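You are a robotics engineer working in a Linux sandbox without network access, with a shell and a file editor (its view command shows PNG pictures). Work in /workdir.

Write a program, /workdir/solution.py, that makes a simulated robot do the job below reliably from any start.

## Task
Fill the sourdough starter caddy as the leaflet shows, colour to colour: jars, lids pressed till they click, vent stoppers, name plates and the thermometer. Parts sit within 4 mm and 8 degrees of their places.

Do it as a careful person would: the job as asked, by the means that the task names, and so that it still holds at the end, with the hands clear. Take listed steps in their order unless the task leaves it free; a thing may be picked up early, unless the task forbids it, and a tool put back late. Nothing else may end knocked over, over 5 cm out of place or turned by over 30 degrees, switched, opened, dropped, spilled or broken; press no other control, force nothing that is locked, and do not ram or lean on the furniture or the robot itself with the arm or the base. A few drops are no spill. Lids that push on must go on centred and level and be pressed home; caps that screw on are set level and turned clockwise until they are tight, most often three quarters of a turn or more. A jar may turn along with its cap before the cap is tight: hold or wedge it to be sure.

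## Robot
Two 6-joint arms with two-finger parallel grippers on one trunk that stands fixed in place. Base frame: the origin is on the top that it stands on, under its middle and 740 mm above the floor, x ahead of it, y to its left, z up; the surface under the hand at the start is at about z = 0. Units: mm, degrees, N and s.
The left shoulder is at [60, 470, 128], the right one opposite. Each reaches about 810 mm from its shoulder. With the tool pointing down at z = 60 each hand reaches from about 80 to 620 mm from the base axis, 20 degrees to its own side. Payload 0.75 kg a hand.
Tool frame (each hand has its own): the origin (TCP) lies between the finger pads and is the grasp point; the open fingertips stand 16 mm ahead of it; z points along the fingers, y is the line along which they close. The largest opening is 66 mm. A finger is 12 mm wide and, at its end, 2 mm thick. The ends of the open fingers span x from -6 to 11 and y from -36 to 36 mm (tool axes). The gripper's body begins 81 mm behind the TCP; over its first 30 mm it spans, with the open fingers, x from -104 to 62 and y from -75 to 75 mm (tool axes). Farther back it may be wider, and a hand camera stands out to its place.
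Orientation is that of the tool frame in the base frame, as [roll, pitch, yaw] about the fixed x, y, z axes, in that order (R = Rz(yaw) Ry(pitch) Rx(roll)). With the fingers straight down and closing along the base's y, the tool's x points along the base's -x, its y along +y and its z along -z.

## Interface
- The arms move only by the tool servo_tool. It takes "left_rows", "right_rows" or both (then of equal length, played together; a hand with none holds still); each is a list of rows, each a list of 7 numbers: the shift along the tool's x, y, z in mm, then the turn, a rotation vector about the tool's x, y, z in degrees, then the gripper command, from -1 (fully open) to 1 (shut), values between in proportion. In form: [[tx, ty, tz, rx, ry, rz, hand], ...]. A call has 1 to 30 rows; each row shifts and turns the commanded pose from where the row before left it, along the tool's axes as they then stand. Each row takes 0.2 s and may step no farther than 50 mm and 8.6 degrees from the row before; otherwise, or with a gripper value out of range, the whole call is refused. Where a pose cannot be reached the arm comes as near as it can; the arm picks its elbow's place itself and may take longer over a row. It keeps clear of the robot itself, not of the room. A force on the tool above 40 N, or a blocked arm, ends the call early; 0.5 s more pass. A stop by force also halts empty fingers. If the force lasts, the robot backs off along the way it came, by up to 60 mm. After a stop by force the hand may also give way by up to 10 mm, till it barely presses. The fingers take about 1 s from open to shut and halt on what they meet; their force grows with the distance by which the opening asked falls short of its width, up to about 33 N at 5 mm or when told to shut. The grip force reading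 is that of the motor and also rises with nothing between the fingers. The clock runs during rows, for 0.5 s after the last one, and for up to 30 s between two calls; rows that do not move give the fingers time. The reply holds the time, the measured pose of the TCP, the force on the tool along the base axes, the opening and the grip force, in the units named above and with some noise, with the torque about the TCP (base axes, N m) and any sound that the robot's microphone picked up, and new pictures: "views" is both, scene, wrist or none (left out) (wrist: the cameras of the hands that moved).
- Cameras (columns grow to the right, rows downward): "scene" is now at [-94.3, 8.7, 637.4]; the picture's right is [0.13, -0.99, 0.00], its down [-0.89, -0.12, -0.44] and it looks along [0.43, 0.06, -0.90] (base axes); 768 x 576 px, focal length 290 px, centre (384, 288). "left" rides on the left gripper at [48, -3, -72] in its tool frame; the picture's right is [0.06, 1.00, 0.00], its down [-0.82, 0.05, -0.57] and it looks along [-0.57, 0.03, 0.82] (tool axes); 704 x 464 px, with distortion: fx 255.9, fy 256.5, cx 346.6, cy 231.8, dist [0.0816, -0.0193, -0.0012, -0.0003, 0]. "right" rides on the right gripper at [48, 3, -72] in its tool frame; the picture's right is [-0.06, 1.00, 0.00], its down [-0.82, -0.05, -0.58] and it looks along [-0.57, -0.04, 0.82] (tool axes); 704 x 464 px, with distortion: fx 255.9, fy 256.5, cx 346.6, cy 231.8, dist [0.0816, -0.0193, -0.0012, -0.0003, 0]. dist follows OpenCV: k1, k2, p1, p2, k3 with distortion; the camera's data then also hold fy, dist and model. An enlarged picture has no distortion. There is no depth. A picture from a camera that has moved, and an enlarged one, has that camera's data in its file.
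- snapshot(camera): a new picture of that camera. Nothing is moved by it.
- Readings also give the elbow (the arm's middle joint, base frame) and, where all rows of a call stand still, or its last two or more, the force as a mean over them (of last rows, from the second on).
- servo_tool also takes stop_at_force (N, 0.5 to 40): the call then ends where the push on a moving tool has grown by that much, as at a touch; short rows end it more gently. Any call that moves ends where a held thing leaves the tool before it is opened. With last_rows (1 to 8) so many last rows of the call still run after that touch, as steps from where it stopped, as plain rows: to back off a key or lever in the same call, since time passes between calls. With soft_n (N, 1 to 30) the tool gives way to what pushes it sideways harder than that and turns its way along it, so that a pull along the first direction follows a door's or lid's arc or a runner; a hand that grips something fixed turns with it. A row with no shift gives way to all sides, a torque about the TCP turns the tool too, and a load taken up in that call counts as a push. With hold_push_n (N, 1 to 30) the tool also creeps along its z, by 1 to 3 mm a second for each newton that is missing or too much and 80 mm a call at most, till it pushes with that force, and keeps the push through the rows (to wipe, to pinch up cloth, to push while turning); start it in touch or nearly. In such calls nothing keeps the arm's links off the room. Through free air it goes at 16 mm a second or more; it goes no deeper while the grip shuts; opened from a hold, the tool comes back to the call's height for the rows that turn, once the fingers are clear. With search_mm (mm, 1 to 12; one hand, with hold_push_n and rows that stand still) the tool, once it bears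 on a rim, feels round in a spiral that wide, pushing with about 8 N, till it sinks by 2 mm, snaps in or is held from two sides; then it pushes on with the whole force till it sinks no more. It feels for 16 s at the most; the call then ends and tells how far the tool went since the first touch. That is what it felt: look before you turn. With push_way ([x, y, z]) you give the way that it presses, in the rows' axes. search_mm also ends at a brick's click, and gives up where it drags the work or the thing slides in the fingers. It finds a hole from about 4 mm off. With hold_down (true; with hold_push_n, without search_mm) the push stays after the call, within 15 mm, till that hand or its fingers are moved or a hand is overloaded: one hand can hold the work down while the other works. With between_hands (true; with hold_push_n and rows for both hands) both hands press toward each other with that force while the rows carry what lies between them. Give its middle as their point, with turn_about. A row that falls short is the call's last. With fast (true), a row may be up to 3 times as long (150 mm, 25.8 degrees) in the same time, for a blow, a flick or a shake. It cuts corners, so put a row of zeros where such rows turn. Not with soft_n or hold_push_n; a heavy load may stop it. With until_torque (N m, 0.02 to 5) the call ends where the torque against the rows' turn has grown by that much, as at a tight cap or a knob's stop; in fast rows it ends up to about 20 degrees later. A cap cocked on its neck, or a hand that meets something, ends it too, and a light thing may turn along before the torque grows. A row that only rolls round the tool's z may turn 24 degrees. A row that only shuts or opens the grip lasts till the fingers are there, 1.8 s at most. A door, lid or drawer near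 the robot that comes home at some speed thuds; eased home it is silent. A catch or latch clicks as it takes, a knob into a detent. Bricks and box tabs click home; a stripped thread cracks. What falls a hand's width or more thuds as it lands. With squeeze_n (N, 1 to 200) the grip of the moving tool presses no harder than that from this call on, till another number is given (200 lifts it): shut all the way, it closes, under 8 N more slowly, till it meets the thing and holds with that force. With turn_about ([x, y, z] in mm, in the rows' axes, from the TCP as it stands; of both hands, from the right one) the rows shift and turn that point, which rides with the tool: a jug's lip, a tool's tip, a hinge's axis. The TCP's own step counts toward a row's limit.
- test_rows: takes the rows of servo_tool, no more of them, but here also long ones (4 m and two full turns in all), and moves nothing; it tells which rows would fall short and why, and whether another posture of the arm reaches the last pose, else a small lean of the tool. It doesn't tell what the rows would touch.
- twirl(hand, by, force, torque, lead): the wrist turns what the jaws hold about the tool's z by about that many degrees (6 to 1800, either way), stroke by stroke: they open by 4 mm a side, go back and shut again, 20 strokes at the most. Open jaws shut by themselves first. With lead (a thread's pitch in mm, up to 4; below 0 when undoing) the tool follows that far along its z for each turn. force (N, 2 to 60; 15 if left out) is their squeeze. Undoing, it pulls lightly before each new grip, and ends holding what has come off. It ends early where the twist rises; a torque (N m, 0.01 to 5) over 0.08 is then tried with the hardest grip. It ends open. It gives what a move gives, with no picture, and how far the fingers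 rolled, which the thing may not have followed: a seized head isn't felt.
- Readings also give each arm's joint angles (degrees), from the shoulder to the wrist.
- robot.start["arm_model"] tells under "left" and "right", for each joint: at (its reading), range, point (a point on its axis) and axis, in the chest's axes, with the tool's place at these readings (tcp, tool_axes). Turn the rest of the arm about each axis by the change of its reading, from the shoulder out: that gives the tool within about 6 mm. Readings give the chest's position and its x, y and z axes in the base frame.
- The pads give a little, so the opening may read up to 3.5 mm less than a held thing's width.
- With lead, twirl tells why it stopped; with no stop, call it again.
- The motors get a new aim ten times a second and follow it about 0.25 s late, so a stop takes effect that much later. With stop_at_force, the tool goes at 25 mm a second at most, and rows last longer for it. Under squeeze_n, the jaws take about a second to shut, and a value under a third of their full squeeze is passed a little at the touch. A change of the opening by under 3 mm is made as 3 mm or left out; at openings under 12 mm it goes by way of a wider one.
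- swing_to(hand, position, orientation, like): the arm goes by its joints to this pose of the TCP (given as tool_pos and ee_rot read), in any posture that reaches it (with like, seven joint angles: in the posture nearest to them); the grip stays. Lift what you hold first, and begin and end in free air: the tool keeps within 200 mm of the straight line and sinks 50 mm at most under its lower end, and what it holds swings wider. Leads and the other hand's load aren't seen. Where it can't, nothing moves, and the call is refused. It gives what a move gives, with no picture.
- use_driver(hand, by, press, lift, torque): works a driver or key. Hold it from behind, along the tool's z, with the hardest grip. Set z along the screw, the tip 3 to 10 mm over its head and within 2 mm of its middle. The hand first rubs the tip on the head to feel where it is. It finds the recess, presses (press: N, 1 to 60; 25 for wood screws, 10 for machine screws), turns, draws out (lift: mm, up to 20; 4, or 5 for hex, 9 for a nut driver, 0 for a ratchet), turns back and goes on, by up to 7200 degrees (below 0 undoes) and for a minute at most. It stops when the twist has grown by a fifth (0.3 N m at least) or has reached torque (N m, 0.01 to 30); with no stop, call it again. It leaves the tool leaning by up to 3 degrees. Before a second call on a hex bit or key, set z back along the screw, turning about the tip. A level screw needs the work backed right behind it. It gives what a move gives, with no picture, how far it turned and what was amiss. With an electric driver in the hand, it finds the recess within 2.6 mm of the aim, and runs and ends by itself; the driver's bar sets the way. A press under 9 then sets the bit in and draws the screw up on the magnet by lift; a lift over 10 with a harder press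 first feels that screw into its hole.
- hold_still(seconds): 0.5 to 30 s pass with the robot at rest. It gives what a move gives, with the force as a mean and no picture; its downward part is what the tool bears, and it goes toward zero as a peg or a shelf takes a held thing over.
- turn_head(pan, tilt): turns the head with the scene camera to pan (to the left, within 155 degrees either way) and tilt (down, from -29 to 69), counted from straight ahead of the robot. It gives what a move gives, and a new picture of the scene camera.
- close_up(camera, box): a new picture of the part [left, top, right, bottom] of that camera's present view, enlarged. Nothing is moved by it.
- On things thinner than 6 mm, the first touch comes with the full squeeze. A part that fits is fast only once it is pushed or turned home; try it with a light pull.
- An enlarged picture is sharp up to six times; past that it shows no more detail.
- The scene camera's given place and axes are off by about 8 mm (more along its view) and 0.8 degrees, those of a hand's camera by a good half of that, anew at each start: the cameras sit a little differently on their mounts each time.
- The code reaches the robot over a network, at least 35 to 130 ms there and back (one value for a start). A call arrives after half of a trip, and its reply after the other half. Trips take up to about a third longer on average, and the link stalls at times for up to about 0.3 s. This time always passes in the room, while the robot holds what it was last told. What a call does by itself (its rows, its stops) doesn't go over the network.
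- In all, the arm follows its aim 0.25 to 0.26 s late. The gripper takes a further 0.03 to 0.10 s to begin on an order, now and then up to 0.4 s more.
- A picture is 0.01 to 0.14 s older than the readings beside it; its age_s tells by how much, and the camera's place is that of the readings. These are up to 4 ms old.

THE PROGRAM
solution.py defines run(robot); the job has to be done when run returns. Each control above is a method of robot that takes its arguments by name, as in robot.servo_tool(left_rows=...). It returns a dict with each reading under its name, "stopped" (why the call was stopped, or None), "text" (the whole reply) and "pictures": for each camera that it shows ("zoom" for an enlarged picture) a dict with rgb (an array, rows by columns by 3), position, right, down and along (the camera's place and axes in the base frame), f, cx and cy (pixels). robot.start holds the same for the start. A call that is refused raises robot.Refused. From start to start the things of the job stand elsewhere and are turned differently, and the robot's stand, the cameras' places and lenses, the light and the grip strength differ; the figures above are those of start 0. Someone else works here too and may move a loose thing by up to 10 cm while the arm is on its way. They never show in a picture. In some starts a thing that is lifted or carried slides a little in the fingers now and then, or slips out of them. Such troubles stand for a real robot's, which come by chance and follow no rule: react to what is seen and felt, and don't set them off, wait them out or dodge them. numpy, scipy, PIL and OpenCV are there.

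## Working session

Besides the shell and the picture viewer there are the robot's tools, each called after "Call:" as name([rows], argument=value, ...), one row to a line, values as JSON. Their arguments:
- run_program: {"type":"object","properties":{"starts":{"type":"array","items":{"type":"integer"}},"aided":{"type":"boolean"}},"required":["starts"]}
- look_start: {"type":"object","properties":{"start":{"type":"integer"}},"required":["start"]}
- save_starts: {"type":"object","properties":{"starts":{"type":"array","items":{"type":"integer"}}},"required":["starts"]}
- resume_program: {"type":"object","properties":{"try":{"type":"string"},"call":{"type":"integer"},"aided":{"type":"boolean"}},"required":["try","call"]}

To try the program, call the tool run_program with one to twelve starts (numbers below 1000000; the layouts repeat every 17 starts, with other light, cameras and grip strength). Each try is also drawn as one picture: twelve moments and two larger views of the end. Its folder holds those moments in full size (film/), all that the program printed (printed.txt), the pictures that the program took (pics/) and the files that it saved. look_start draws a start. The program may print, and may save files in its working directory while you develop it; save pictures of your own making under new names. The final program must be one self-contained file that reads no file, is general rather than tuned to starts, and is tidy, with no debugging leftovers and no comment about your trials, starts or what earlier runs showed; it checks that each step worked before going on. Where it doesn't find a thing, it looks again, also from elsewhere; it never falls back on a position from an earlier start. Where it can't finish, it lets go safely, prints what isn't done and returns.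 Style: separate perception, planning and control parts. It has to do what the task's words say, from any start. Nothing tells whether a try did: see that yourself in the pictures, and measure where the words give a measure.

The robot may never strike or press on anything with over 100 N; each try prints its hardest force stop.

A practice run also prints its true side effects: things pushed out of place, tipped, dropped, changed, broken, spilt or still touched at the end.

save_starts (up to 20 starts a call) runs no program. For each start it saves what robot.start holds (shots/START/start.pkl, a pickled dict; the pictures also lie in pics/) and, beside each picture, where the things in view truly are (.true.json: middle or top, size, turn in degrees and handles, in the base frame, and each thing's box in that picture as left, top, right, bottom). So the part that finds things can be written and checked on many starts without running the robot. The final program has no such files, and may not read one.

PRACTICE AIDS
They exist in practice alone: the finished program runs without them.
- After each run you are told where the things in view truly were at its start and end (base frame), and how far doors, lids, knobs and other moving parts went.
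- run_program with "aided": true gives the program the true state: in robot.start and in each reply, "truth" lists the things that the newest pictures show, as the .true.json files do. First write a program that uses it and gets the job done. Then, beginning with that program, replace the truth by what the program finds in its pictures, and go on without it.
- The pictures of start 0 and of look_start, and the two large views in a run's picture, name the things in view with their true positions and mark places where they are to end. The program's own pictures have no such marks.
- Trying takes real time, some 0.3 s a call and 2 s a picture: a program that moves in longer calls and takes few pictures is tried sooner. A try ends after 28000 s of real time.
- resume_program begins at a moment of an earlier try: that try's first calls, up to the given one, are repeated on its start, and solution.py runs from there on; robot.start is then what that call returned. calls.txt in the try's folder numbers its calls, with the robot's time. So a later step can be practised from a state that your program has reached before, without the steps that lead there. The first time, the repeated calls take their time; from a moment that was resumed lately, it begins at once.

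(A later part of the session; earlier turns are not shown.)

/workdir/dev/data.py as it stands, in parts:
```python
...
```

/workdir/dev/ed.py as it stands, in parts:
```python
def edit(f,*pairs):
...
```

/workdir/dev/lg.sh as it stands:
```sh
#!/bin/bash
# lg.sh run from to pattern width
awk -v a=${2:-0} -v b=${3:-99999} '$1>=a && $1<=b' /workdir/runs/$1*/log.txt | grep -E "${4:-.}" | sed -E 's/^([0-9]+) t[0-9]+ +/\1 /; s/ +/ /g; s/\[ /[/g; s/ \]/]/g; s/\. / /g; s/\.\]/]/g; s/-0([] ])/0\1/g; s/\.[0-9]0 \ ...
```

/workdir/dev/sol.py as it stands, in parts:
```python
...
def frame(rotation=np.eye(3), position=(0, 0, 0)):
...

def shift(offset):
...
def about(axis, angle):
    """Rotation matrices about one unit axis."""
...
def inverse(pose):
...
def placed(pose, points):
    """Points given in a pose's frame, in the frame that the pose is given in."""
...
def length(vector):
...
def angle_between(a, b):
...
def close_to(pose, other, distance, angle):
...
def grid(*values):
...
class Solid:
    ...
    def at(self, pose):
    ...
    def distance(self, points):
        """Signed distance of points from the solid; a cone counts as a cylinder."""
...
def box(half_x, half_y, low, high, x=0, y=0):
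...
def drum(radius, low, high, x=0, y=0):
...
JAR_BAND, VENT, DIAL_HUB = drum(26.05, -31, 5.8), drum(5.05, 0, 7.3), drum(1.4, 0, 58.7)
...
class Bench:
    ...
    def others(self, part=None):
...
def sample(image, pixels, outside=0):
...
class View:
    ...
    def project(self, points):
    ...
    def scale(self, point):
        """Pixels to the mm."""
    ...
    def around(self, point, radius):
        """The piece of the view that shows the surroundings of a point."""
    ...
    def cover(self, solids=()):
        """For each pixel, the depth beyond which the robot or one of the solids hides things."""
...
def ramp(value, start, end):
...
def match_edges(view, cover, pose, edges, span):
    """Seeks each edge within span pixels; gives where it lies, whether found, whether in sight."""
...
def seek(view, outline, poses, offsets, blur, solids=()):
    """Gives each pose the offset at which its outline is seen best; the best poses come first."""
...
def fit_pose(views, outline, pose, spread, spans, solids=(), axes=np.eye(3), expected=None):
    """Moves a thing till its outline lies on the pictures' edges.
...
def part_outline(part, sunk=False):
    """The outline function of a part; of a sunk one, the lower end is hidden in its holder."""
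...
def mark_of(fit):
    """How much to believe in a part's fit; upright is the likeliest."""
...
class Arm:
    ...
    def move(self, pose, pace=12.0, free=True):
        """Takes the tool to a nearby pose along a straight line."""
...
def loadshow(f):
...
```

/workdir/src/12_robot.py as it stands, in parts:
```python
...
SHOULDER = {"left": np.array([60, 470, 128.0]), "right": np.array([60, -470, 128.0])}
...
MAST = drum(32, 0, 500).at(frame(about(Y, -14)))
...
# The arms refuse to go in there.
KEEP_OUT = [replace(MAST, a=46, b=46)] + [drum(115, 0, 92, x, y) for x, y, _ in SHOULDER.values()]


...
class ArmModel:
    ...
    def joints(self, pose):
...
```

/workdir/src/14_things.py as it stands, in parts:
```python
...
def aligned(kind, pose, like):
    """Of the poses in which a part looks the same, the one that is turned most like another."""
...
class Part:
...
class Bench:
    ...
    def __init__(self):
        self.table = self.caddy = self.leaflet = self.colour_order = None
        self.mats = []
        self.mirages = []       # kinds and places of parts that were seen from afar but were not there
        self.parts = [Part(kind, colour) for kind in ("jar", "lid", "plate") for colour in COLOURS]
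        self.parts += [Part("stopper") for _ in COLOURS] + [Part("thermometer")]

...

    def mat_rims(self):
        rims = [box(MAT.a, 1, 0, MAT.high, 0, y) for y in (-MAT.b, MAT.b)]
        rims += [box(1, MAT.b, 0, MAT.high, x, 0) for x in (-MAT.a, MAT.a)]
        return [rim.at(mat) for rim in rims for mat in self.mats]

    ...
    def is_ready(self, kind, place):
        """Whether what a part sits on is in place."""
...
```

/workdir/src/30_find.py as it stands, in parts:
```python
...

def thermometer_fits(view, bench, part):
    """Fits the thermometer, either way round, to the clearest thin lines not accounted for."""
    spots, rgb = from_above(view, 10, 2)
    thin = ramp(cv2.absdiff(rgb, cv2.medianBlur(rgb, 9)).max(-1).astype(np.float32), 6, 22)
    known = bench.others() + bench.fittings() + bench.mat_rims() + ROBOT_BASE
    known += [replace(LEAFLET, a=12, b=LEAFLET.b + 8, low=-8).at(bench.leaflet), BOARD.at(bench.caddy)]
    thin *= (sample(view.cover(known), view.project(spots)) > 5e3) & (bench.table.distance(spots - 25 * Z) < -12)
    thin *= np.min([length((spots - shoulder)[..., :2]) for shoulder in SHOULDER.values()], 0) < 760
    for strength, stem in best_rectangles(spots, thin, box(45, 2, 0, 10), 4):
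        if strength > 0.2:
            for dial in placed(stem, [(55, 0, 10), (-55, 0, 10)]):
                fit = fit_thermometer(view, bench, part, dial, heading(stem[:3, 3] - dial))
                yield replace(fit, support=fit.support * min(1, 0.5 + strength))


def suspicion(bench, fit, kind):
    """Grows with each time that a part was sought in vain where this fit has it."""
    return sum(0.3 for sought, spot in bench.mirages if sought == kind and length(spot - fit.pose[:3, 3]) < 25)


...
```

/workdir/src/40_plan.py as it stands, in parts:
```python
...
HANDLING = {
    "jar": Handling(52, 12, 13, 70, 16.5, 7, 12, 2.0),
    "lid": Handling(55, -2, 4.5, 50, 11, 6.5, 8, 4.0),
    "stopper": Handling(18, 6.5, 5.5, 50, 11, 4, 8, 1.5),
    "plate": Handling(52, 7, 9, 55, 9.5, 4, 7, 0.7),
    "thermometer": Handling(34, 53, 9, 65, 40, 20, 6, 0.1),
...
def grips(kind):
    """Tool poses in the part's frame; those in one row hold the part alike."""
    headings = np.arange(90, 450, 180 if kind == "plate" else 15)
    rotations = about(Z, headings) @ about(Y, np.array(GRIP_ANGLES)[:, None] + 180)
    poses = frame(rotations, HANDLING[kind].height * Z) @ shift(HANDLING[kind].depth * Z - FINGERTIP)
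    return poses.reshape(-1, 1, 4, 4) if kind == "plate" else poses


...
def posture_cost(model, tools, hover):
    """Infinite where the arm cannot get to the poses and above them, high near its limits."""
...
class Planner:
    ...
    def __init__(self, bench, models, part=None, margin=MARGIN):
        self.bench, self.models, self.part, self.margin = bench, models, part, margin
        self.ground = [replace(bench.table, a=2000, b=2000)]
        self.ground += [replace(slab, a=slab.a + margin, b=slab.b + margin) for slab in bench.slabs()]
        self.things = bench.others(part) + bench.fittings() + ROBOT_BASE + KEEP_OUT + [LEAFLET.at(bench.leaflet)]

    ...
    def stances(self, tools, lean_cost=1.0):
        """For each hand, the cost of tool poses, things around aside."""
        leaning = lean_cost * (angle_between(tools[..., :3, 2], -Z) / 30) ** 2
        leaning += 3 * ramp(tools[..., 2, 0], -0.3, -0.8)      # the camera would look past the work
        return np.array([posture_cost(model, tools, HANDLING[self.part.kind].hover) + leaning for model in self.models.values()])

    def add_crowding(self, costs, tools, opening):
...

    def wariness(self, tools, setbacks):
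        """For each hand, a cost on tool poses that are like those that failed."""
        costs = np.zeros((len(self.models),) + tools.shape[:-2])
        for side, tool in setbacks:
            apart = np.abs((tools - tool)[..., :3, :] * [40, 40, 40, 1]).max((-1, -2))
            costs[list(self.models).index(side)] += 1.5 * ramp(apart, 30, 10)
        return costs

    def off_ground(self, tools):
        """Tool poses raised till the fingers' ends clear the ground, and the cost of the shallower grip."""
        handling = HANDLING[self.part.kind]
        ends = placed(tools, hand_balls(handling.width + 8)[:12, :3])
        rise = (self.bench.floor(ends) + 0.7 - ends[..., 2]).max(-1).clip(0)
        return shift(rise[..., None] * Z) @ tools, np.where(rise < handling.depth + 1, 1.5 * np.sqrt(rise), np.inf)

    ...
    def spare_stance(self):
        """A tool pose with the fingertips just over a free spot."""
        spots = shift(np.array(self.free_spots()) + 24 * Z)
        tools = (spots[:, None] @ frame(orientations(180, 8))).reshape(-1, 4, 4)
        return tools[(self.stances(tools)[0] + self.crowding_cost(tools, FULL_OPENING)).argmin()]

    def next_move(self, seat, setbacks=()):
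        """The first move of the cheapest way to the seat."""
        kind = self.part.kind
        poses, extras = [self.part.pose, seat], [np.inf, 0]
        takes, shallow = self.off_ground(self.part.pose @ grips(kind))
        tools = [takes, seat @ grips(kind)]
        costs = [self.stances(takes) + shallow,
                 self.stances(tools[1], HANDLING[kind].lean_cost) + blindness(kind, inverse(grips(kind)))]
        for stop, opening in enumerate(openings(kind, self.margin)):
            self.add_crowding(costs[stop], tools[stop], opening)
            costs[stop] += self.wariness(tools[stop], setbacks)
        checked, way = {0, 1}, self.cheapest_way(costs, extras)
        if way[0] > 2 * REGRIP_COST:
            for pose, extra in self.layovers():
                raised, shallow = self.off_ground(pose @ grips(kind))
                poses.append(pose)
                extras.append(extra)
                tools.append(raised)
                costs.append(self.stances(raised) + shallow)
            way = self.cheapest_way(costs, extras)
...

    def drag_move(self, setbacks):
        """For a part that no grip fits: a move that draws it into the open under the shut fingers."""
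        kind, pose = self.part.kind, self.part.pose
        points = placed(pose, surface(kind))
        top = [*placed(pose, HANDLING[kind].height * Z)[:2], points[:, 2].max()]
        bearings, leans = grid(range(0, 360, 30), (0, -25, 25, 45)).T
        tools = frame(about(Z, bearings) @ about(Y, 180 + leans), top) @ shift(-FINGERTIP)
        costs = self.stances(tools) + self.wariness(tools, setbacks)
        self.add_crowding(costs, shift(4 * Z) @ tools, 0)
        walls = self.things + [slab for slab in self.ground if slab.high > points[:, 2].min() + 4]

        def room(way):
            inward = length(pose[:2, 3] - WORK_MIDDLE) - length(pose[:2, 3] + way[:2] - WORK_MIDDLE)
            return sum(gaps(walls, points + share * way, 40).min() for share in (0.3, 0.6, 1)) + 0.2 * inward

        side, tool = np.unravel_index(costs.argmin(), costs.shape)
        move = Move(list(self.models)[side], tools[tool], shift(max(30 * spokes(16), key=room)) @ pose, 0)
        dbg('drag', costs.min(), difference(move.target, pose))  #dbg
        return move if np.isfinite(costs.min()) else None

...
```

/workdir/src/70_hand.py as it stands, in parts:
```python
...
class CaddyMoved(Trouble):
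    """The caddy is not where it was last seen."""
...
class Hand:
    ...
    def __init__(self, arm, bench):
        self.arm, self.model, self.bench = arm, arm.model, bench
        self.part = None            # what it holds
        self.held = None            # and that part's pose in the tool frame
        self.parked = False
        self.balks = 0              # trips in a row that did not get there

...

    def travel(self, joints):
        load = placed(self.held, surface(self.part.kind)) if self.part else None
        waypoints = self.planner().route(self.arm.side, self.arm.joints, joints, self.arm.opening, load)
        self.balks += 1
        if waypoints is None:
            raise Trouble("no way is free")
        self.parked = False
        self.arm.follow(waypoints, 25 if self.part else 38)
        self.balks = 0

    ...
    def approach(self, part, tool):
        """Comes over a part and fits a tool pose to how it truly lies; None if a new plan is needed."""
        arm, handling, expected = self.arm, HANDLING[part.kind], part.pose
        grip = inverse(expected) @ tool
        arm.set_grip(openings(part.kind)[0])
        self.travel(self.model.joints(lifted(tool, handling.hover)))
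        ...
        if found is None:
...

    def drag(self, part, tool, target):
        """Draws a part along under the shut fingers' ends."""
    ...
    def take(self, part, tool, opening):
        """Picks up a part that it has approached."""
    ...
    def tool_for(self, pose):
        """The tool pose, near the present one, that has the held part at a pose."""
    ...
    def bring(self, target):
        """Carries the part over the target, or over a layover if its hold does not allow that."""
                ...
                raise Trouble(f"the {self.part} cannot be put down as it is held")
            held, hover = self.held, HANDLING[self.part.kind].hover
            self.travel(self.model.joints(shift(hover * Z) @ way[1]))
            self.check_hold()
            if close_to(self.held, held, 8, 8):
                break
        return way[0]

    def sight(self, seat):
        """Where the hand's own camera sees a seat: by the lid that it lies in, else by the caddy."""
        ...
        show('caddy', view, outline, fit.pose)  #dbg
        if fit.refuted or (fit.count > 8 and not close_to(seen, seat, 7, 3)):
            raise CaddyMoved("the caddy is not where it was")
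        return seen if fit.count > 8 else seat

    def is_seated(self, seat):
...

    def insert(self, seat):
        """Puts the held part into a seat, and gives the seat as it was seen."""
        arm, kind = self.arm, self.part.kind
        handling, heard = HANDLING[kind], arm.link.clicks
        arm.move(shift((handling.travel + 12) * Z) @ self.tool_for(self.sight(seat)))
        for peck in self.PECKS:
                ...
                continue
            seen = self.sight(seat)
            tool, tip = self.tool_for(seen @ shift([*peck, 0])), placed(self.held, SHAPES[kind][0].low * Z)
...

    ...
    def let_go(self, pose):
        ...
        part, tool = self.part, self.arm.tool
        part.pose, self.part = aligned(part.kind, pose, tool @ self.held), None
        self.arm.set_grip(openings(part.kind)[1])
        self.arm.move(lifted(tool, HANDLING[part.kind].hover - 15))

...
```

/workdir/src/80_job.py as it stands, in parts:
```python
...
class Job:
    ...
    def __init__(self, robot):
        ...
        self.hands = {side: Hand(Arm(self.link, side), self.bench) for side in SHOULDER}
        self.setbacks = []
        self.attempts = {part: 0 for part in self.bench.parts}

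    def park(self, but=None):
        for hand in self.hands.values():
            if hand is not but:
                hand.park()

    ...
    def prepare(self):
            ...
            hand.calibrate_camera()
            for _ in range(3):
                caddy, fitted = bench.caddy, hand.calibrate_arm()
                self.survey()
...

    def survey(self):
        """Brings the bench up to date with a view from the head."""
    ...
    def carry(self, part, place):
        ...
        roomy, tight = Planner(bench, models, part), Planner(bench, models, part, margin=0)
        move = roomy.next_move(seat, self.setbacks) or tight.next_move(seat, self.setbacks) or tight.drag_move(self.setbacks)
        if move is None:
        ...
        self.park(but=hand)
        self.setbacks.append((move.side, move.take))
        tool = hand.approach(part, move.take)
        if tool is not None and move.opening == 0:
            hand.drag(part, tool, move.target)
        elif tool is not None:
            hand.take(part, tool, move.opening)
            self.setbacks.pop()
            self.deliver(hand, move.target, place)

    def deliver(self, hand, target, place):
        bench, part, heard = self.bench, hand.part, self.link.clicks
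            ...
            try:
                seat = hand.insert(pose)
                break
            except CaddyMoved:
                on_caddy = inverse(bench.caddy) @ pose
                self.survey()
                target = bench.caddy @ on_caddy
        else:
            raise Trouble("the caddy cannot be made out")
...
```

```bash
cd /workdir/dev; cat > _e.py <<'E'
from ed import edit
edit('12_robot.py',
("""KEEP_OUT = [replace(MAST, a=46, b=46)] + [drum(115, 0, 92, x, y) for x, y, _ in SHOULDER.values()]
""","""KEEP_OUT = [replace(MAST, a=46, b=46), drum(60, 0, 100)]
KEEP_OUT += [drum(radius, 0, height, x, y) for x, y, _ in SHOULDER.values() for radius, height in ((115, 92), (65, 160))]
"""))
edit('14_things.py',
("""        self.parts = [Part(kind""","""        self.setbacks = []      # hands and tool poses with which something failed
        self.parts = [Part(kind"""),
("""    def mat_rims(self):""","""    def walls(self):
        \"\"\"The wall behind the table, and bounds a little way off its sides.\"\"\"
        table = self.table
        walls = [box(100, 2000, 0, 1000, table.a + 95)] + [box(2000, 100, 0, 1000, 0, way * (table.b + 250)) for way in (1, -1)]
        return [wall.at(table.pose) for wall in walls]

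    def mat_rims(self):"""))
edit('30_find.py',
("""    thin *= (sample(view.cover(known), view.project(spots)) > 5e3) & (bench.table.distance(spots - 25 * Z) < -12)
    thin *= np.min([length((spots - shoulder)[..., :2]) for shoulder in SHOULDER.values()], 0) < 760
""","""    thin *= (sample(view.cover(known), view.project(spots)) > 5e3) & is_within_work(bench, spots, 15)
"""),
("""def thermometer_fits(""","""def is_within_work(bench, points, margin):
    \"\"\"Whether points lie, by a margin, over the table and within reach.\"\"\"
    reach = np.min([length((points - shoulder)[..., :2]) for shoulder in SHOULDER.values()], 0)
    return (replace(bench.table, low=-500, high=500).distance(points) < -margin) & (reach < 775 - margin)


def thermometer_fits("""),
("""    \"\"\"Grows with each time that a part was sought in vain where this fit has it.\"\"\"
    return sum(0.3 for sought, spot in bench.mirages if sought == kind and length(spot - fit.pose[:3, 3]) < 25)
""","""    \"\"\"Is raised by a fit at the table's edge, and by each time that a part was sought there in vain.\"\"\"
    middle = fit.pose[:3, 3]
    in_vain = sum(sought == kind and length(spot - middle) < 25 for sought, spot in bench.mirages)
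    return 0.3 * (in_vain + (not is_within_work(bench, middle, 50)))
"""))
edit('40_plan.py',
("""        self.ground = [replace(bench.table, a=2000, b=2000)]
""","""        self.ground = [replace(bench.table, a=2000, b=2000)] + bench.walls()
"""),
("""        return np.array([posture_cost(model, tools, HANDLING[self.part.kind].hover) + leaning for model in self.models.values()])
""","""        return np.array([posture_cost(model, tools, HANDLING[self.part.kind].hover) + leaning + self.wariness(side, tools)
                         for side, model in self.models.items()])
"""),
("    def wariness(","    def off_ground(","""    def wariness(self, side, tools):
        \"\"\"A cost on tool poses like those with which a hand has failed, that grows fast if it fails again.\"\"\"
        weights = np.c_[np.full((3, 3), 40), [1, 1, 0.5]]
        return 1.5 * sum(ramp(np.abs((tools - tool)[..., :3, :] * weights).max((-1, -2)), 32, 4)
                         for failed, tool in self.bench.setbacks if failed == side) ** 2

"""),
("def next_move(self, seat, setbacks=()):","def next_move(self, seat):"),
("""            costs[stop] += self.wariness(tools[stop], setbacks)
""",""),
("def drag_move(self, setbacks):","def drag_move(self):"),
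("self.stances(tools) + self.wariness(tools, setbacks)","self.stances(tools)"))
edit('70_hand.py',
("""        self.parked = False
        self.balks = 0 ""","""        self.goal = None            # the tool pose at which it means to take or put a part
        self.parked = False
        self.balks = 0 """),
("""    def travel(self, joints):""","""    def note_setback(self):
        if self.goal is not None:
            self.bench.setbacks.append((self.arm.side, self.goal))
        self.goal = None

    def travel(self, joints):"""),
("""        grip = inverse(expected) @ tool
""","""        self.goal, grip = tool, inverse(expected) @ tool
"""),
("""            held, hover = self.held, HANDLING[self.part.kind].hover
            self.travel(self.model.joints(shift(hover * Z) @ way[1]))
""","""            (pose, self.goal), held = way, self.held
            self.travel(self.model.joints(shift(HANDLING[self.part.kind].hover * Z) @ self.goal))
"""),
("        return way[0]\n","        return pose\n"),
("""        part.pose, self.part = aligned(part.kind, pose, tool @ self.held), None
""","""        part.pose, self.part, self.goal = aligned(part.kind, pose, tool @ self.held), None, None
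"""),
("    def sight(self, seat):","    def sight(self, seat, wary):"),
("""        if fit.refuted or (fit.count > 8 and not close_to(seen, seat, 7, 3)):
            raise CaddyMoved("the caddy is not where it was")
        return seen if fit.count > 8 else seat
""","""        clear, near = fit.count > 8, close_to(seen, seat, 7, 3)
        if wary and (fit.refuted or (clear and not near)):
            raise CaddyMoved("the caddy is not where it was")
        return seen if clear and near else seat
"""),
("""    def insert(self, seat):
        \"\"\"Puts the held part into a seat, and gives the seat as it was seen.\"\"\"""","""    def insert(self, seat, wary=True):
        \"\"\"Puts the held part into a seat, and gives the seat as it was seen; if wary, only one seen well.\"\"\""""),
("self.tool_for(self.sight(seat)))","self.tool_for(self.sight(seat, wary)))"),
("seen = self.sight(seat)","seen = self.sight(seat, wary)"))
edit('80_job.py',
("        self.setbacks = []\n",""),
("roomy.next_move(seat, self.setbacks) or tight.next_move(seat, self.setbacks) or tight.drag_move(self.setbacks)","roomy.next_move(seat) or tight.next_move(seat) or tight.drag_move()"),
("        self.setbacks.append((move.side, move.take))\n        tool = hand","    def deliver","""        tool = hand.approach(part, move.take)
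        if tool is not None and move.opening == 0:
            hand.drag(part, tool, move.target)
        elif tool is not None:
            hand.take(part, tool, move.opening)
            self.deliver(hand, move.target, place)
        hand.note_setback()

"""),
("""        for _ in range(3):
            pose = hand.bring(target)""","""        confirmed = None
        for _ in range(4):
            pose = hand.bring(target)"""),
("""                seat = hand.insert(pose)
""","""                seat = hand.insert(pose, wary=bench.caddy is not confirmed)
"""),
("""                on_caddy = inverse(bench.caddy) @ pose
                self.survey()
                target = bench.caddy @ on_caddy
""","""                confirmed = bench.caddy
                self.survey()
                target = bench.caddy @ inverse(confirmed) @ pose if bench.is_ready(part.kind, place) else None
"""),
("""        for hand in self.hands.values():
            if hand.part or not hand.parked:""","""        for hand in self.hands.values():
            hand.note_setback()
            if hand.part or not hand.parked:"""))
E
python3 _e.py; cd ..; ./build.sh; cd dev; (python3 p1.py 0 1 2 3 4 5 6 7 8 > /tmp/a.txt & python3 p1.py 9 10 11 12 13 14 15 16 > /tmp/b.txt; wait); cat /tmp/a.txt /tmp/b.txt > /tmp/p1n.txt; paste -d'\n' /tmp/p1.txt /tmp/p1n.txt | cut -c1-230
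```

```text
0 4s j0 24:L-105>L40 | l0 13:R32 | l2 10:R24 | s1 13:R-24 | s2 12:R-24 | s3 12:R-24 | t0 17:R105>R80

1 4s l3 11:R24 | p0 12:L8 | p2 11:L0 | p3 22:L24>R-8 | t0 13:R64

2 3s l0 13:R32 | l1 10:R24 | s0 15:R40 | s1 12:R-24 | s2 11:R16 | p2 12:L8 | t0 15:R64

3 5s j2 15:L48 | l0 14:R16>L0 | l1 13:R8>L0 | s0 15:L40 | s1 17:R-16>L0 | s2 18:L64

4 7s l0 11:R24 | l3 15:R32 | s0 14:R-24 | s1 16:R56 | s2 27:R-105>L56 | p2 20:L0>R0 | p3 20:L0>R0

5 6s l0 12:R24 | l1 11:R24 | s0 14:R-24 | s1 39:R-135>R56 | s2 13:R-24 | s3 15:R40

6 5s j2 13:L40 | l2 12:R24 | p0 20:L0>R-8 | p1 11:L0 | p2 15:L8 | p3 20:L0>R-8 | t0 14:R72

7 4s p0 20:L0>R-8 | p1 20:L0>R-8 | p2 20:L0>R-8 | p3 20:L0>R-8

8 5s j3 19:L48>R0 | l0 11:R24 | s0 14:R-24 | p2 13:L0 | p3 20:L0>R0

9 7s l0 12:R24 | l1 11:L24 | l2 14:R8>L0 | l3 13:R0>L0 | s0 15:R-32 | s2 15:R40 | p0 22:L16>R-16 | p2 21:L16>L0 | t0 14:R90>L80

10 5s j0 17:L56 | j1 16:L56 | j3 11:L32 | p0 13:L48 | p1 14:L-24 | p2 11:L-16 | t0 19:R105>R80

11 4s j1 15:L48 | l0 13:R0>L0 | l1 13:R8>L0 | s0 12:L-24 | s2 15:R-32 | s3 15:L40

12 6s j3 16:L56 | l0 14:R16>L0 | s0 17:R0>L0 | s1 17:R0>L0 | s2 13:R-24 | s3 16:R56 | p0 13:L8 | p2 10:L0 | t0 10:R72

13 5s j2 12:L0>R0 | p1 14:L48 | p2 20:L0>R0 | p3 20:L0>R0

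14 3s l0 12:R24 | s0 14:R-24 | s3 16:R64

15 4s l0 11:R24 | s0 12:R-24 | p3 20:L0>R0

16 5s j0 14:L56 | j1 16:L48 | j3 12:L-8>R0 | l0 12:L24 | s0 15:R40 | s1 10:R-16 | p3 20:L0>R0



real	1m21.781s

user	1m14.427s

sys	0m7.118s
Traceback (most recent call last):
  File "/workdir/dev/p1.py", line 10, in <module>
    pl=Planner(b,M,p); m=pl.next_move(b.seat(kind,i)); a=[x for x in out if x[0]=='plan'][-1]
                         ~~~~~~~~~~~~^^^^^^^^^^^^^^^^
  File "/workdir/dev/sol.py", line 1441, in next_move
    costs = [self.stances(takes) + shallow,
             ~~~~~~~~~~~~^^^^^^^
  File "/workdir/dev/sol.py", line 1392, in stances
    return np.array([posture_cost(model, tools, HANDLING[self.part.kind].hover) + leaning + self.wariness(side, tools)
                                                                                            ~~~~~~~~~~~~~^^^^^^^^^^^^^
  File "/workdir/dev/sol.py", line 1404, in wariness
    for failed, tool in self.bench.setbacks if failed == side) ** 2
                        ^^^^^^^^^^^^^^^^^^^
AttributeError: 'Bench' object has no attribute 'setbacks'
Traceback (most recent call last):
  File "/workdir/dev/p1.py", line 10, in <module>
    pl=Planner(b,M,p); m=pl.next_move(b.seat(kind,i)); a=[x for x in out if x[0]=='plan'][-1]
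                         ~~~~~~~~~~~~^^^^^^^^^^^^^^^^
  File "/workdir/dev/sol.py", line 1441, in next_move
    costs = [self.stances(takes) + shallow,
             ~~~~~~~~~~~~^^^^^^^
  File "/workdir/dev/sol.py", line 1392, in stances
    return np.array([posture_cost(model, tools, HANDLING[self.part.kind].hover) + leaning + self.wariness(side, tools)
                                                                                            ~~~~~~~~~~~~~^^^^^^^^^^^^^
  File "/workdir/dev/sol.py", line 1404, in wariness
    for failed, tool in self.bench.setbacks if failed == side) ** 2
                        ^^^^^^^^^^^^^^^^^^^
AttributeError: 'Bench' object has no attribute 'setbacks'
```

```bash
cd /workdir; for r in 800100 820111 820112 820104; do echo == $r; dev/lg.sh 025_start$r 0 99999 'TROUBLE' 100 | sed -E 's/TROUBLE the //' | tr '\n' ';'; echo; done
```

```text
== 800100
215 blue jar does not go in ;377 red lid is not where it was ;420 arm fell short ;1133 arm fell short ;1163 arm fell short ;1182 arm fell short ;1201 arm fell short ;1236 arm fell short ;1256 arm fell short ;1276 arm fell short ;1295 arm fell short ;1355 arm fell short ;1374 arm fell short ;1393 arm fell short ;1413 arm fell short ;
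== 820111
591 stopper does not go in ;890 caddy cannot be made out ;
== 820112
496 caddy cannot be made out ;788 stopper is not where it was ;
== 820104
466 fingers met something on their way to the stopper ;486 fingers met something on their way to the stopper ;505 fingers met something on their way to the stopper ;803 caddy cannot be made out ;954 fingers met something on their way to the stopper ;973 fingers met something on their way to the stopper ;992 fingers met something on their way to the stopper ;1011 fingers met something on their way to the stopper ;1034 fingers missed the stopper ;1184 stopper does not go in ;1212 stopper is not where it was ;
```

```bash
cd /workdir/dev; python3 - <<'E'
from data import *
B=pickle.load(open('benches.pkl','rb'))
for b in (B.values() if isinstance(B,dict) else B): b.setbacks=[]; b.mirages=[]
pickle.dump(B,open('benches.pkl','wb'))
E
cat > pp.sh <<'E'
cd /workdir/dev; (python3 p1.py 0 1 2 3 4 5 6 7 8 > /tmp/a.txt & python3 p1.py 9 10 11 12 13 14 15 16 > /tmp/b.txt; wait); cat /tmp/a.txt /tmp/b.txt > /tmp/p1n.txt; cat /tmp/p1n.txt
E
bash pp.sh; cd ..; dev/lg.sh 025_start800100 140 216 'plan|put|in hand|caddy|poised|lower|height|gripped' 150 | head -40
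```

```text
0 8s j0 24:L-105>L40 | l0 13:R32 | l2 10:R24 | s1 13:R-24 | s2 12:R-24 | s3 12:R-24 | t0 17:R105>R80
1 9s l3 11:R24 | p0 12:L8 | p2 11:L0 | p3 22:L24>R-8 | t0 13:R64
2 7s l0 13:R32 | l1 10:R24 | s0 15:R40 | s1 12:R-24 | s2 11:R16 | p2 12:L8 | t0 15:R64
3 12s j2 15:L48 | l0 14:R16>L0 | l1 14:R-16>L0 | s0 15:L40 | s1 17:R-16>L0 | s2 18:L64
4 16s l0 11:R24 | l3 15:R32 | s0 14:R-24 | s1 16:R56 | s2 27:R-105>L56 | p2 20:L0>R0 | p3 20:L0>R0
5 13s l0 12:R24 | l1 11:R24 | s0 14:R-24 | s1 39:R-135>R56 | s2 13:R-24 | s3 15:R40
6 12s j2 13:L40 | l2 12:R24 | p0 22:L0>R0 | p1 11:L0 | p2 15:L8 | p3 22:L0>R-16 | t0 13:R80
7 11s p0 21:L0>R-8 | p1 21:L0>R-8 | p2 21:L0>R-8 | p3 21:L0>R-8
8 11s j3 20:L48>R0 | l0 11:R24 | s0 14:R-24 | p2 13:L0 | p3 20:L0>R0
9 16s l0 12:R24 | l1 11:L24 | l2 14:R8>L0 | l3 13:R0>L0 | s0 15:R-32 | s2 15:R40 | p0 22:L16>R-16 | p2 21:L16>L0 | t0 14:R90>L80
10 12s j0 17:L56 | j1 16:L56 | j3 11:L32 | p0 13:L48 | p1 14:L-24 | p2 11:L-16 | t0 19:R105>R80
11 10s j1 15:L48 | l0 13:R0>L0 | l1 13:R8>L0 | s0 12:L-24 | s2 15:R-32 | s3 15:L40
12 13s j3 16:L56 | l0 15:R16>L0 | s0 17:R0>L0 | s1 17:R0>L0 | s2 13:R-24 | s3 16:R56 | p0 13:L8 | p2 10:L0
13 12s j2 12:L0>R0 | p1 14:L48 | p2 20:L0>R0 | p3 20:L0>R0
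14 9s l0 12:R24 | s0 14:R-24 | s3 16:R64 | p3 inf:
15 7s l0 11:R24 | s0 12:R-24 | p3 20:L0>R0
16 10s j0 14:L56 | j1 16:L48 | j3 12:L-8>R0 | l0 12:L24 | s0 15:R40 | s1 10:R-16 | p3 20:L0>R0
141 in hand 0.56 67 [0.1 0 -0.2 0 -0.3 0.1] w 50.60 T[-1.2 0.5 26.2] tilt 2/179
142 caddy 0.71 95 [-1.1 0.3 -0.6 0.2 0.2 0.1]
148 poised [3.5 0.7 10.3] 17.50
150 lower 26.6/22N p26.6 [2.1 -1.4 26.5 0.1 -1.8 -0.8]
152 in hand 0.65 56 [0.2 -0.1 -0.3 0.2 -1.8 0.3] w 50.60 T[-1.3 -0.7 26.4] tilt 0/180
152 height [1.2 -1.5 27 -0.1 0 0]
154 in hand 0.53 63 [0 0 0.2 0 1.7 0.1] w 50.60 T[-1.1 -0.5 26.8] tilt 0/180
155 caddy 0.81 106 [0.4 0.6 -0.8 0.3 0 0.3]
158 poised [-0.3 2.3 10.7] 17.30
160 lower 27.0/22N p27.1 [-0.4 -0.7 27 0.5 -1.4 -0.2]
162 in hand 0.64 56 [0.1 0 -0.3 -0.1 -1.6 -0.2] w 50.60 T[-1.5 0.1 26.5] tilt 0/180
162 height [-0.4 -1.9 27.3 -0.2 0.1 0]
164 in hand 0.53 65 [0.1 0 -0.1 0 -0.2 0] w 50.60 T[-1.7 0.3 26.5] tilt 2/178
165 caddy 0.68 92 [-1.2 0.4 -0.4 0.2 0.1 0]
168 poised [2.8 -0.8 10.4] 18.30
170 lower 26.8/19N p26.8 [1.4 -2.6 26.6 0 -2.1 -0.7]
172 in hand 0.62 55 [0 0 -0.2 0.1 -2.3 0.1] w 50.60 T[-1.3 0.2 26.4] tilt 0/180
172 height [1.3 -1.7 26.8 -0.5 0 0]
174 in hand 0.51 63 [0.1 0 -0.2 0 -0.2 0] w 50.60 T[-0.7 0.3 26.5] tilt 3/177
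175 caddy 0.68 94 [-1.1 0.1 -0.6 0.3 0.2 -0.1]
179 poised [0.9 2 10.4] 16.40
181 lower 26.9/27N p27.0 [-0.3 -0.3 26.8 0.5 -2.1 -0.1]
183 in hand 0.58 51 [0.1 -0.1 -0.2 0 -1.9 -0.1] w 50.60 T[-2.1 -0.4 26.5] tilt 0/180
183 height [1.5 -1 27.1 -0.1 -0.4 0]
185 in hand 0.51 63 [0.1 0 -0.2 0 -0.1 0] w 50.60 T[-0.9 0.2 26.5] tilt 3/177
186 caddy 0.71 95 [-1.1 0.2 -0.8 0.2 0.2 0.1]
189 poised [4.3 -0.2 10.7] 17.40
191 lower 27.2/19N p27.1 [2.5 -2.4 27 0.2 -1.8 -1]
193 in hand 0.59 53 [0.1 0 -0.2 0 -1.5 0] w 50.60 T[-1.7 0.1 26.6] tilt 0/180
193 height [0.9 -1.6 27.4 -0.2 -0.5 0]
195 in hand 0.51 65 [0 0 0 0 0.5 0.1] w 50.60 T[-1.4 0.7 26] tilt 2/178
196 caddy 0.74 103 [-0.8 0.5 -0.8 0.2 0.2 -0.1]
200 poised [-1 -0.1 10.8] 17.50
202 lower 27.2/20N p27.2 [-1.4 -1.9 27.1 0.3 -1.3 -0.7]
204 in hand 0.55 50 [0 -0.1 -0.1 0 -1 -0.1] w 50.60 T[-2.1 0.2 26.4] tilt 0/180
204 height [0.3 -0.8 27.3 -0.1 -0.5 0]
206 in hand 0.45 57 [0 0 0 0 0 0] w 50.60 T[-1.1 0.1 26.2] tilt 2/178
207 caddy 0.75 102 [-1.2 0.5 -0.7 0.1 0.1 -0.1]
210 poised [4.5 2.4 10.5] 17.80
212 lower 27.0/18N p27.0 [3 -0.6 26.9 0.1 -1.2 0.2]
```

```bash
cd /workdir; dev/lg.sh 025_start800100 0 112 '^[0-9]+ t[0-9]+ blue|bench|plan|nearby|second|in hand|TASK' 210 | cut -c1-210 | head -30; dev/lg.sh 025_start800100 213 300 'blue|plan|nearby|second|in hand|TASK|lower' 150 | head -30;  ls runs/025_start800100/o | grep jpg | head -8
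```

```text
14 blue [('pla', 1.0, [266.0, 436.0]), ('lid', 0.91, [202.0, 87.0]), ('jar', 0.83, [269.0, 686.0]), ('jar', 0.82, [269.0, 686.0]), ('lid', 0.55, [274.0, 696.0])]
14 bench jr(444,578,49/1) jy(584,445,39/1) jg(82,192,39/1) jb(269,686,26/90) lr(207,-399,10/1) ly(492,84,10/1) lg(204,-6,9/1) lb(202,87,9/0) pr(212,450,28/0) py(290,535,28/0) pg(236,547,28/0) pb(266,436,28/0) s
48 bench jr(444,578,49/1) jy(584,445,39/1) jg(82,192,39/1) jb(269,686,26/90) lr(207,-399,10/1) ly(492,84,10/1) lg(204,-6,9/1) lb(202,87,9/0) pr(212,450,28/0) py(290,535,28/0) pg(236,547,28/0) pb(266,436,28/0) s
82 bench jr(444,578,49/1) jy(584,445,39/1) jg(82,192,39/1) jb(269,686,26/90) lr(207,-399,10/1) ly(492,84,10/1) lg(204,-6,9/1) lb(202,87,9/0) pr(212,450,28/0) py(290,535,28/0) pg(236,547,28/0) pb(266,436,28/0) s
82 TASK blue jar 3
82 plan blue jar 16.51 [(1, [360.0, -0.0], 'L', 56)]
85 nearby 0.62 [-1.2 -26.3 5.2 174.8 -18.3 -24]
85 TASK blue jar 3
85 plan blue jar 15.88 [(1, [360.0, -0.0], 'L', 56)]
89 nearby 0.65 [-0.3 -3 1.7 2.4 -0.3 -0.4]
91 second look 0.64 [0.4 2.6 -3.2 0.5 0 0.1] T[2.7 -22.8 3.7] tilt 91/90
100 in hand 0.36 41 [0.9 0 -0.6 0.2 0 0.3] w 50.60 T[2.1 -25 4.7] tilt 90/90
103 in hand 0.46 52 [1.1 0 -0.7 0.3 0.2 0.4] w 50.60 T[-1.3 -0.8 26.8] tilt 1/179
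106 in hand 0.45 51 [0 0 0 -0.1 -0.1 -0.1] w 50.60 T[-1.5 -0.7 26.7] tilt 1/179
214 in hand 0.59 52 [0.1 0 0 0 -0.6 0.1] w 50.60 T[-2.1 -0.6 26.4] tilt 1/180
215 TROUBLE the blue jar does not go in 
218 in hand 0.46 58 [0.1 0 -0.1 0 1.2 0.1] w 50.60 T[-1.4 0 26.6] tilt 1/179
220 in hand 0.57 71 [-0.3 0.1 0.8 -0.2 3.8 -0.2] w 50.60 T[-16.9 17.6 5.2] tilt 86/94
225 lower 3.0/2N 2.2/20N p2.3 [0.7 -0.5 2.2 -0.2 -0.4 -0.2]
240 TASK blue jar 3
240 plan blue jar 15 [(1, [360.0, -0.0], 'L', 48)]
243 nearby 0.84 [19.2 -24.2 0.7 102.8 102.8 105.2]
243 TASK blue jar 3
243 plan blue jar 15.93 [(1, [360.0, -0.0], 'L', -48)]
246 nearby 0.86 [-3 2.5 -0.8 0.7 0.7 0.1]
248 second look 0.79 [0.5 -0.4 2.3 0 -0.2 0] T[2.1 -0.7 2.2] tilt 90/90
254 in hand 0.65 80 [0.8 0.1 -1.5 0 -0.4 0] w 50.40 T[2.2 -0.8 2.1] tilt 90/90
256 in hand 0.69 86 [-0.2 0 1.4 0 -3.6 0] w 50.40 T[-0.6 -0.8 0.7] tilt 4/4
259 in hand 0.65 81 [0 0 0 0 -0.1 0] w 50.40 T[-1 -0.4 0.7] tilt 0/0
268 lower 6.9/1N 2.6/1N 1.4/5N p1.1 [0.4 -0.6 1.1 -0.5 0.3 0.5]
270 in hand 0.71 66 [0 0 0 0 0.4 0] w 50.40 T[-1.3 -0.1 0.7] tilt 0/0
273 TASK yellow jar 1
273 plan yellow jar 6 [(1, [346.0, 159.0], 'L', 0)]
276 nearby 0.88 [-1.6 -2.9 0.1 -0.5 1 0]
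278 second look 0 [-0.3 -0.1 1.3 0 -0.1 -1] T[2.5 -1.2 1.7] tilt 0/0
285 in hand 0.77 86 [-0.1 0 -0.3 0.3 -0.1 0] w 50.60 T[2.9 -1.7 2] tilt 1/1
287 in hand 0.78 87 [0.1 0 0 0 0.2 0] w 50.60 T[-0.3 -0.8 0.6] tilt 0/1
290 in hand 0.81 90 [0 0 0 0 0 0] w 50.60 T[-0.2 -0.7 1.5] tilt 0/1
299 lower 7.8/-2N 4.1/2N 1.6/10N 1.6/15N p1.5 [0.3 -1.1 1.5 -0.2 0 -0.2]
0085_near.jpg
0089_near.jpg
0091_second.jpg
0100_held.jpg
0103_held.jpg
0104_caddy.jpg
0106_held.jpg
0107_caddy.jpg
```

```bash
cd /workdir; O=runs/025_start800100/o; python3 mont.py v/a.png 2 0.9 $O/0085_near.jpg $O/0091_second.jpg $O/0243_near.jpg $O/0246_near.jpg
```

```text
(no output)
```

View /workdir/v/a.png

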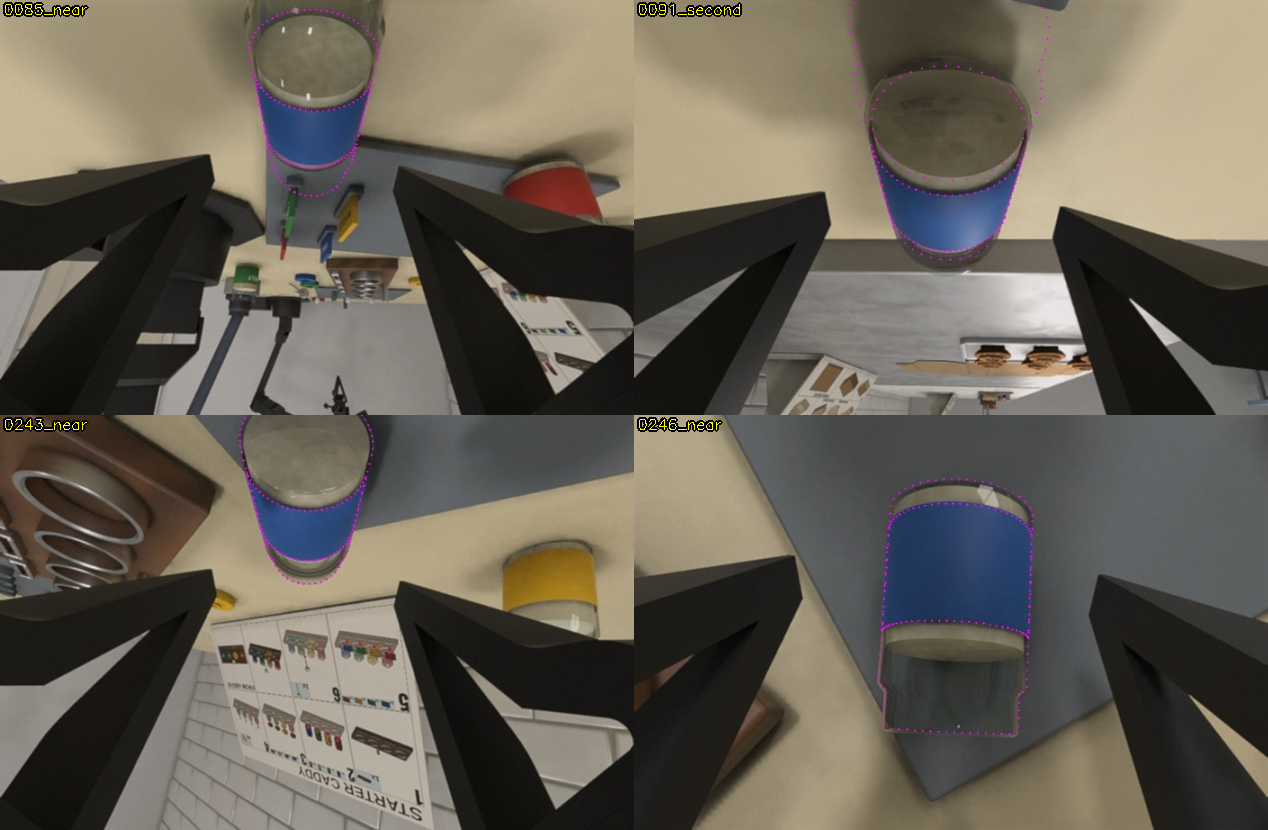

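```bash
cd /workdir/dev; cat > f2.py <<'E'
from sol import *
for f in sorted(glob.glob('../runs/02[2-9]_*/o/*_near.pkl')+glob.glob('../runs/01[89]_*/o/*_near.pkl')+glob.glob('../runs/020_*/o/*_near.pkl')):
    try: v,p,pose,b,held,tool=loadshow(f)
    except Exception as e: continue
    if p.kind!='jar' or pose[2,2]>0.5: continue
    o=[]
    mid=(JAR_BAND.low+JAR_BAND.high)/2*Z
    flip=shift(mid)@frame(about(X,180))@shift(-mid)
    spot=placed(p.pose,part_outline(p)(v,p.pose)[0].points.mean(0)); vv=v.around(spot,85); others=b.others(p)
    spans=np.array([5,4,3,2,2])*max(1,vv.scale(spot)/2); steps=np.arange(-20,21,2.5)
    for g in (p.pose,p.pose@flip):
        s,=seek(vv,part_outline(p),[g],grid(steps,steps,[0]),1.6*vv.scale(spot),others)
        fit=fit_pose([vv],part_outline(p),s,[10,10,1,8,8,8],spans,others)
        cov=vv.cover(others); d=[]
        for e in part_outline(p)(vv,fit.pose):
            t,fo,vis=match_edges(vv,cov,fit.pose,e,spans[-1]); m=length(t-vv.project(placed(fit.pose,e.points)))
            d.append('%d/%d'%((fo&(m<2*max(spans[-1]/3,.7))).sum(),vis.sum()))
        o.append('%.2f %-24s'%(mark_of(fit),' '.join(d)))
    print(f[8:-9],'ang %3.0f'%angle_between(v.pose[:3,3]-spot,p.pose[:3,2]),*o, 'FLIPPED' if pose[:3,2]@p.pose[:3,2]<0 else '')
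E
python3 f2.py
```

```text
020_start102/o/0085 ang 108 0.99 45/45 64/65              0.94 46/46 34/41              
020_start102/o/0108 ang  29 0.80 59/72 39/39 9/22         0.76 57/70 42/62              
020_start104/o/0492 ang  67 0.92 74/78 64/80              0.84 73/78 39/55              
020_start104/o/0497 ang  48 0.83 72/76 60/87 22/36        0.76 72/76 41/87              
020_start104/o/0945 ang 169 0.66 43/56 45/80              0.68 45/56 34/72 11/36        
020_start105/o/0085 ang  34 0.89 63/74 53/53 29/36        0.79 65/74 55/90              
020_start108/o/0463 ang  45 0.78 68/76 39/47 9/25         0.78 65/74 40/75              
020_start110/o/0085 ang  30 0.79 58/72 42/44 16/28        0.75 57/70 43/68              
020_start110/o/0587 ang  36 0.78 58/74 50/50 22/36        0.67 59/74 40/87              
020_start112/o/0085 ang  42 0.76 61/74 41/54 13/30        0.68 60/74 37/91              
020_start112/o/0166 ang  46 0.86 65/76 52/62 29/36        0.75 66/76 50/91              
020_start114/o/0085 ang  40 0.68 59/74 42/58 12/36        0.72 62/76 49/90              
022_start137/o/0211 ang  30 0.75 61/72 28/38 9/22         0.85 61/72 53/61              FLIPPED
022_start137/o/0215 ang  35 0.69 55/72 46/49 9/36         0.71 57/74 50/90              
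023_start136/o/0085 ang 108 0.97 45/45 62/63              0.94 44/45 33/41              
023_start136/o/0108 ang  30 0.77 57/70 36/37 6/21         0.79 57/70 42/59              FLIPPED
023_start136/o/0112 ang  45 0.69 64/76 43/71 14/36        0.83 62/76 76/89              FLIPPED
023_start136/o/0115 ang  73 0.84 71/78 71/95              0.84 75/80 61/90              
023_start139/o/0085 ang  36 0.73 66/74 34/52 8/30         0.75 61/72 39/82              
023_start144/o/0085 ang  29 0.47 52/70 31/42 6/27         0.64 52/70 24/67              FLIPPED
023_start144/o/0089 ang  29 0.67 50/72 22/34 4/19         0.76 52/72 42/55              FLIPPED
023_start144/o/0092 ang  75 0.85 69/78 78/96              0.73 71/80 43/93              
023_start146/o/0085 ang  42 0.84 67/74 46/58 25/36        0.74 66/76 42/89              
023_start146/o/0120 ang  46 0.80 67/76 64/73 14/36        0.75 67/78 47/90              
023_start147/o/0085 ang  36 0.52 44/72 30/48 5/25         0.53 54/74 20/85              
023_start148/o/0113 ang  40 0.61 60/74 34/61 5/36         0.67 59/76 41/90              FLIPPED
023_start148/o/0117 ang  39 0.61 56/74 35/59 7/36         0.79 55/74 77/89              FLIPPED
023_start148/o/0121 ang  39 0.81 61/74 59/63 23/36        0.65 56/76 35/89              
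023_start152/o/0085 ang  34 0.58 48/72 42/56 20/36        0.63 57/74 31/89              
024_start830009/o/0173 ang  41 0.83 70/76 54/62 18/36        0.77 70/76 44/90              
024_start830009/o/0203 ang  68 0.89 73/80 81/94              0.78 74/80 51/91              
024_start830009/o/0230 ang  88 0.96 76/78 90/96              0.84 77/78 54/93              
024_start830009/o/0311 ang  84 0.79 80/80 44/96              0.97 79/80 84/92              FLIPPED
024_start830009/o/0314 ang  32 0.79 60/72 38/38 5/19         0.82 61/72 43/59              
025_start800100/o/0085 ang  43 0.54 57/76 36/54 0/36         0.65 58/76 38/90              FLIPPED
025_start800100/o/0089 ang  43 0.65 62/76 34/51 4/36         0.84 65/76 72/85              
025_start800100/o/0243 ang  39 0.70 61/74 31/44 3/26         0.84 61/74 60/66              FLIPPED
025_start800100/o/0246 ang  71 0.86 75/78 67/96              0.81 75/78 40/78              
```

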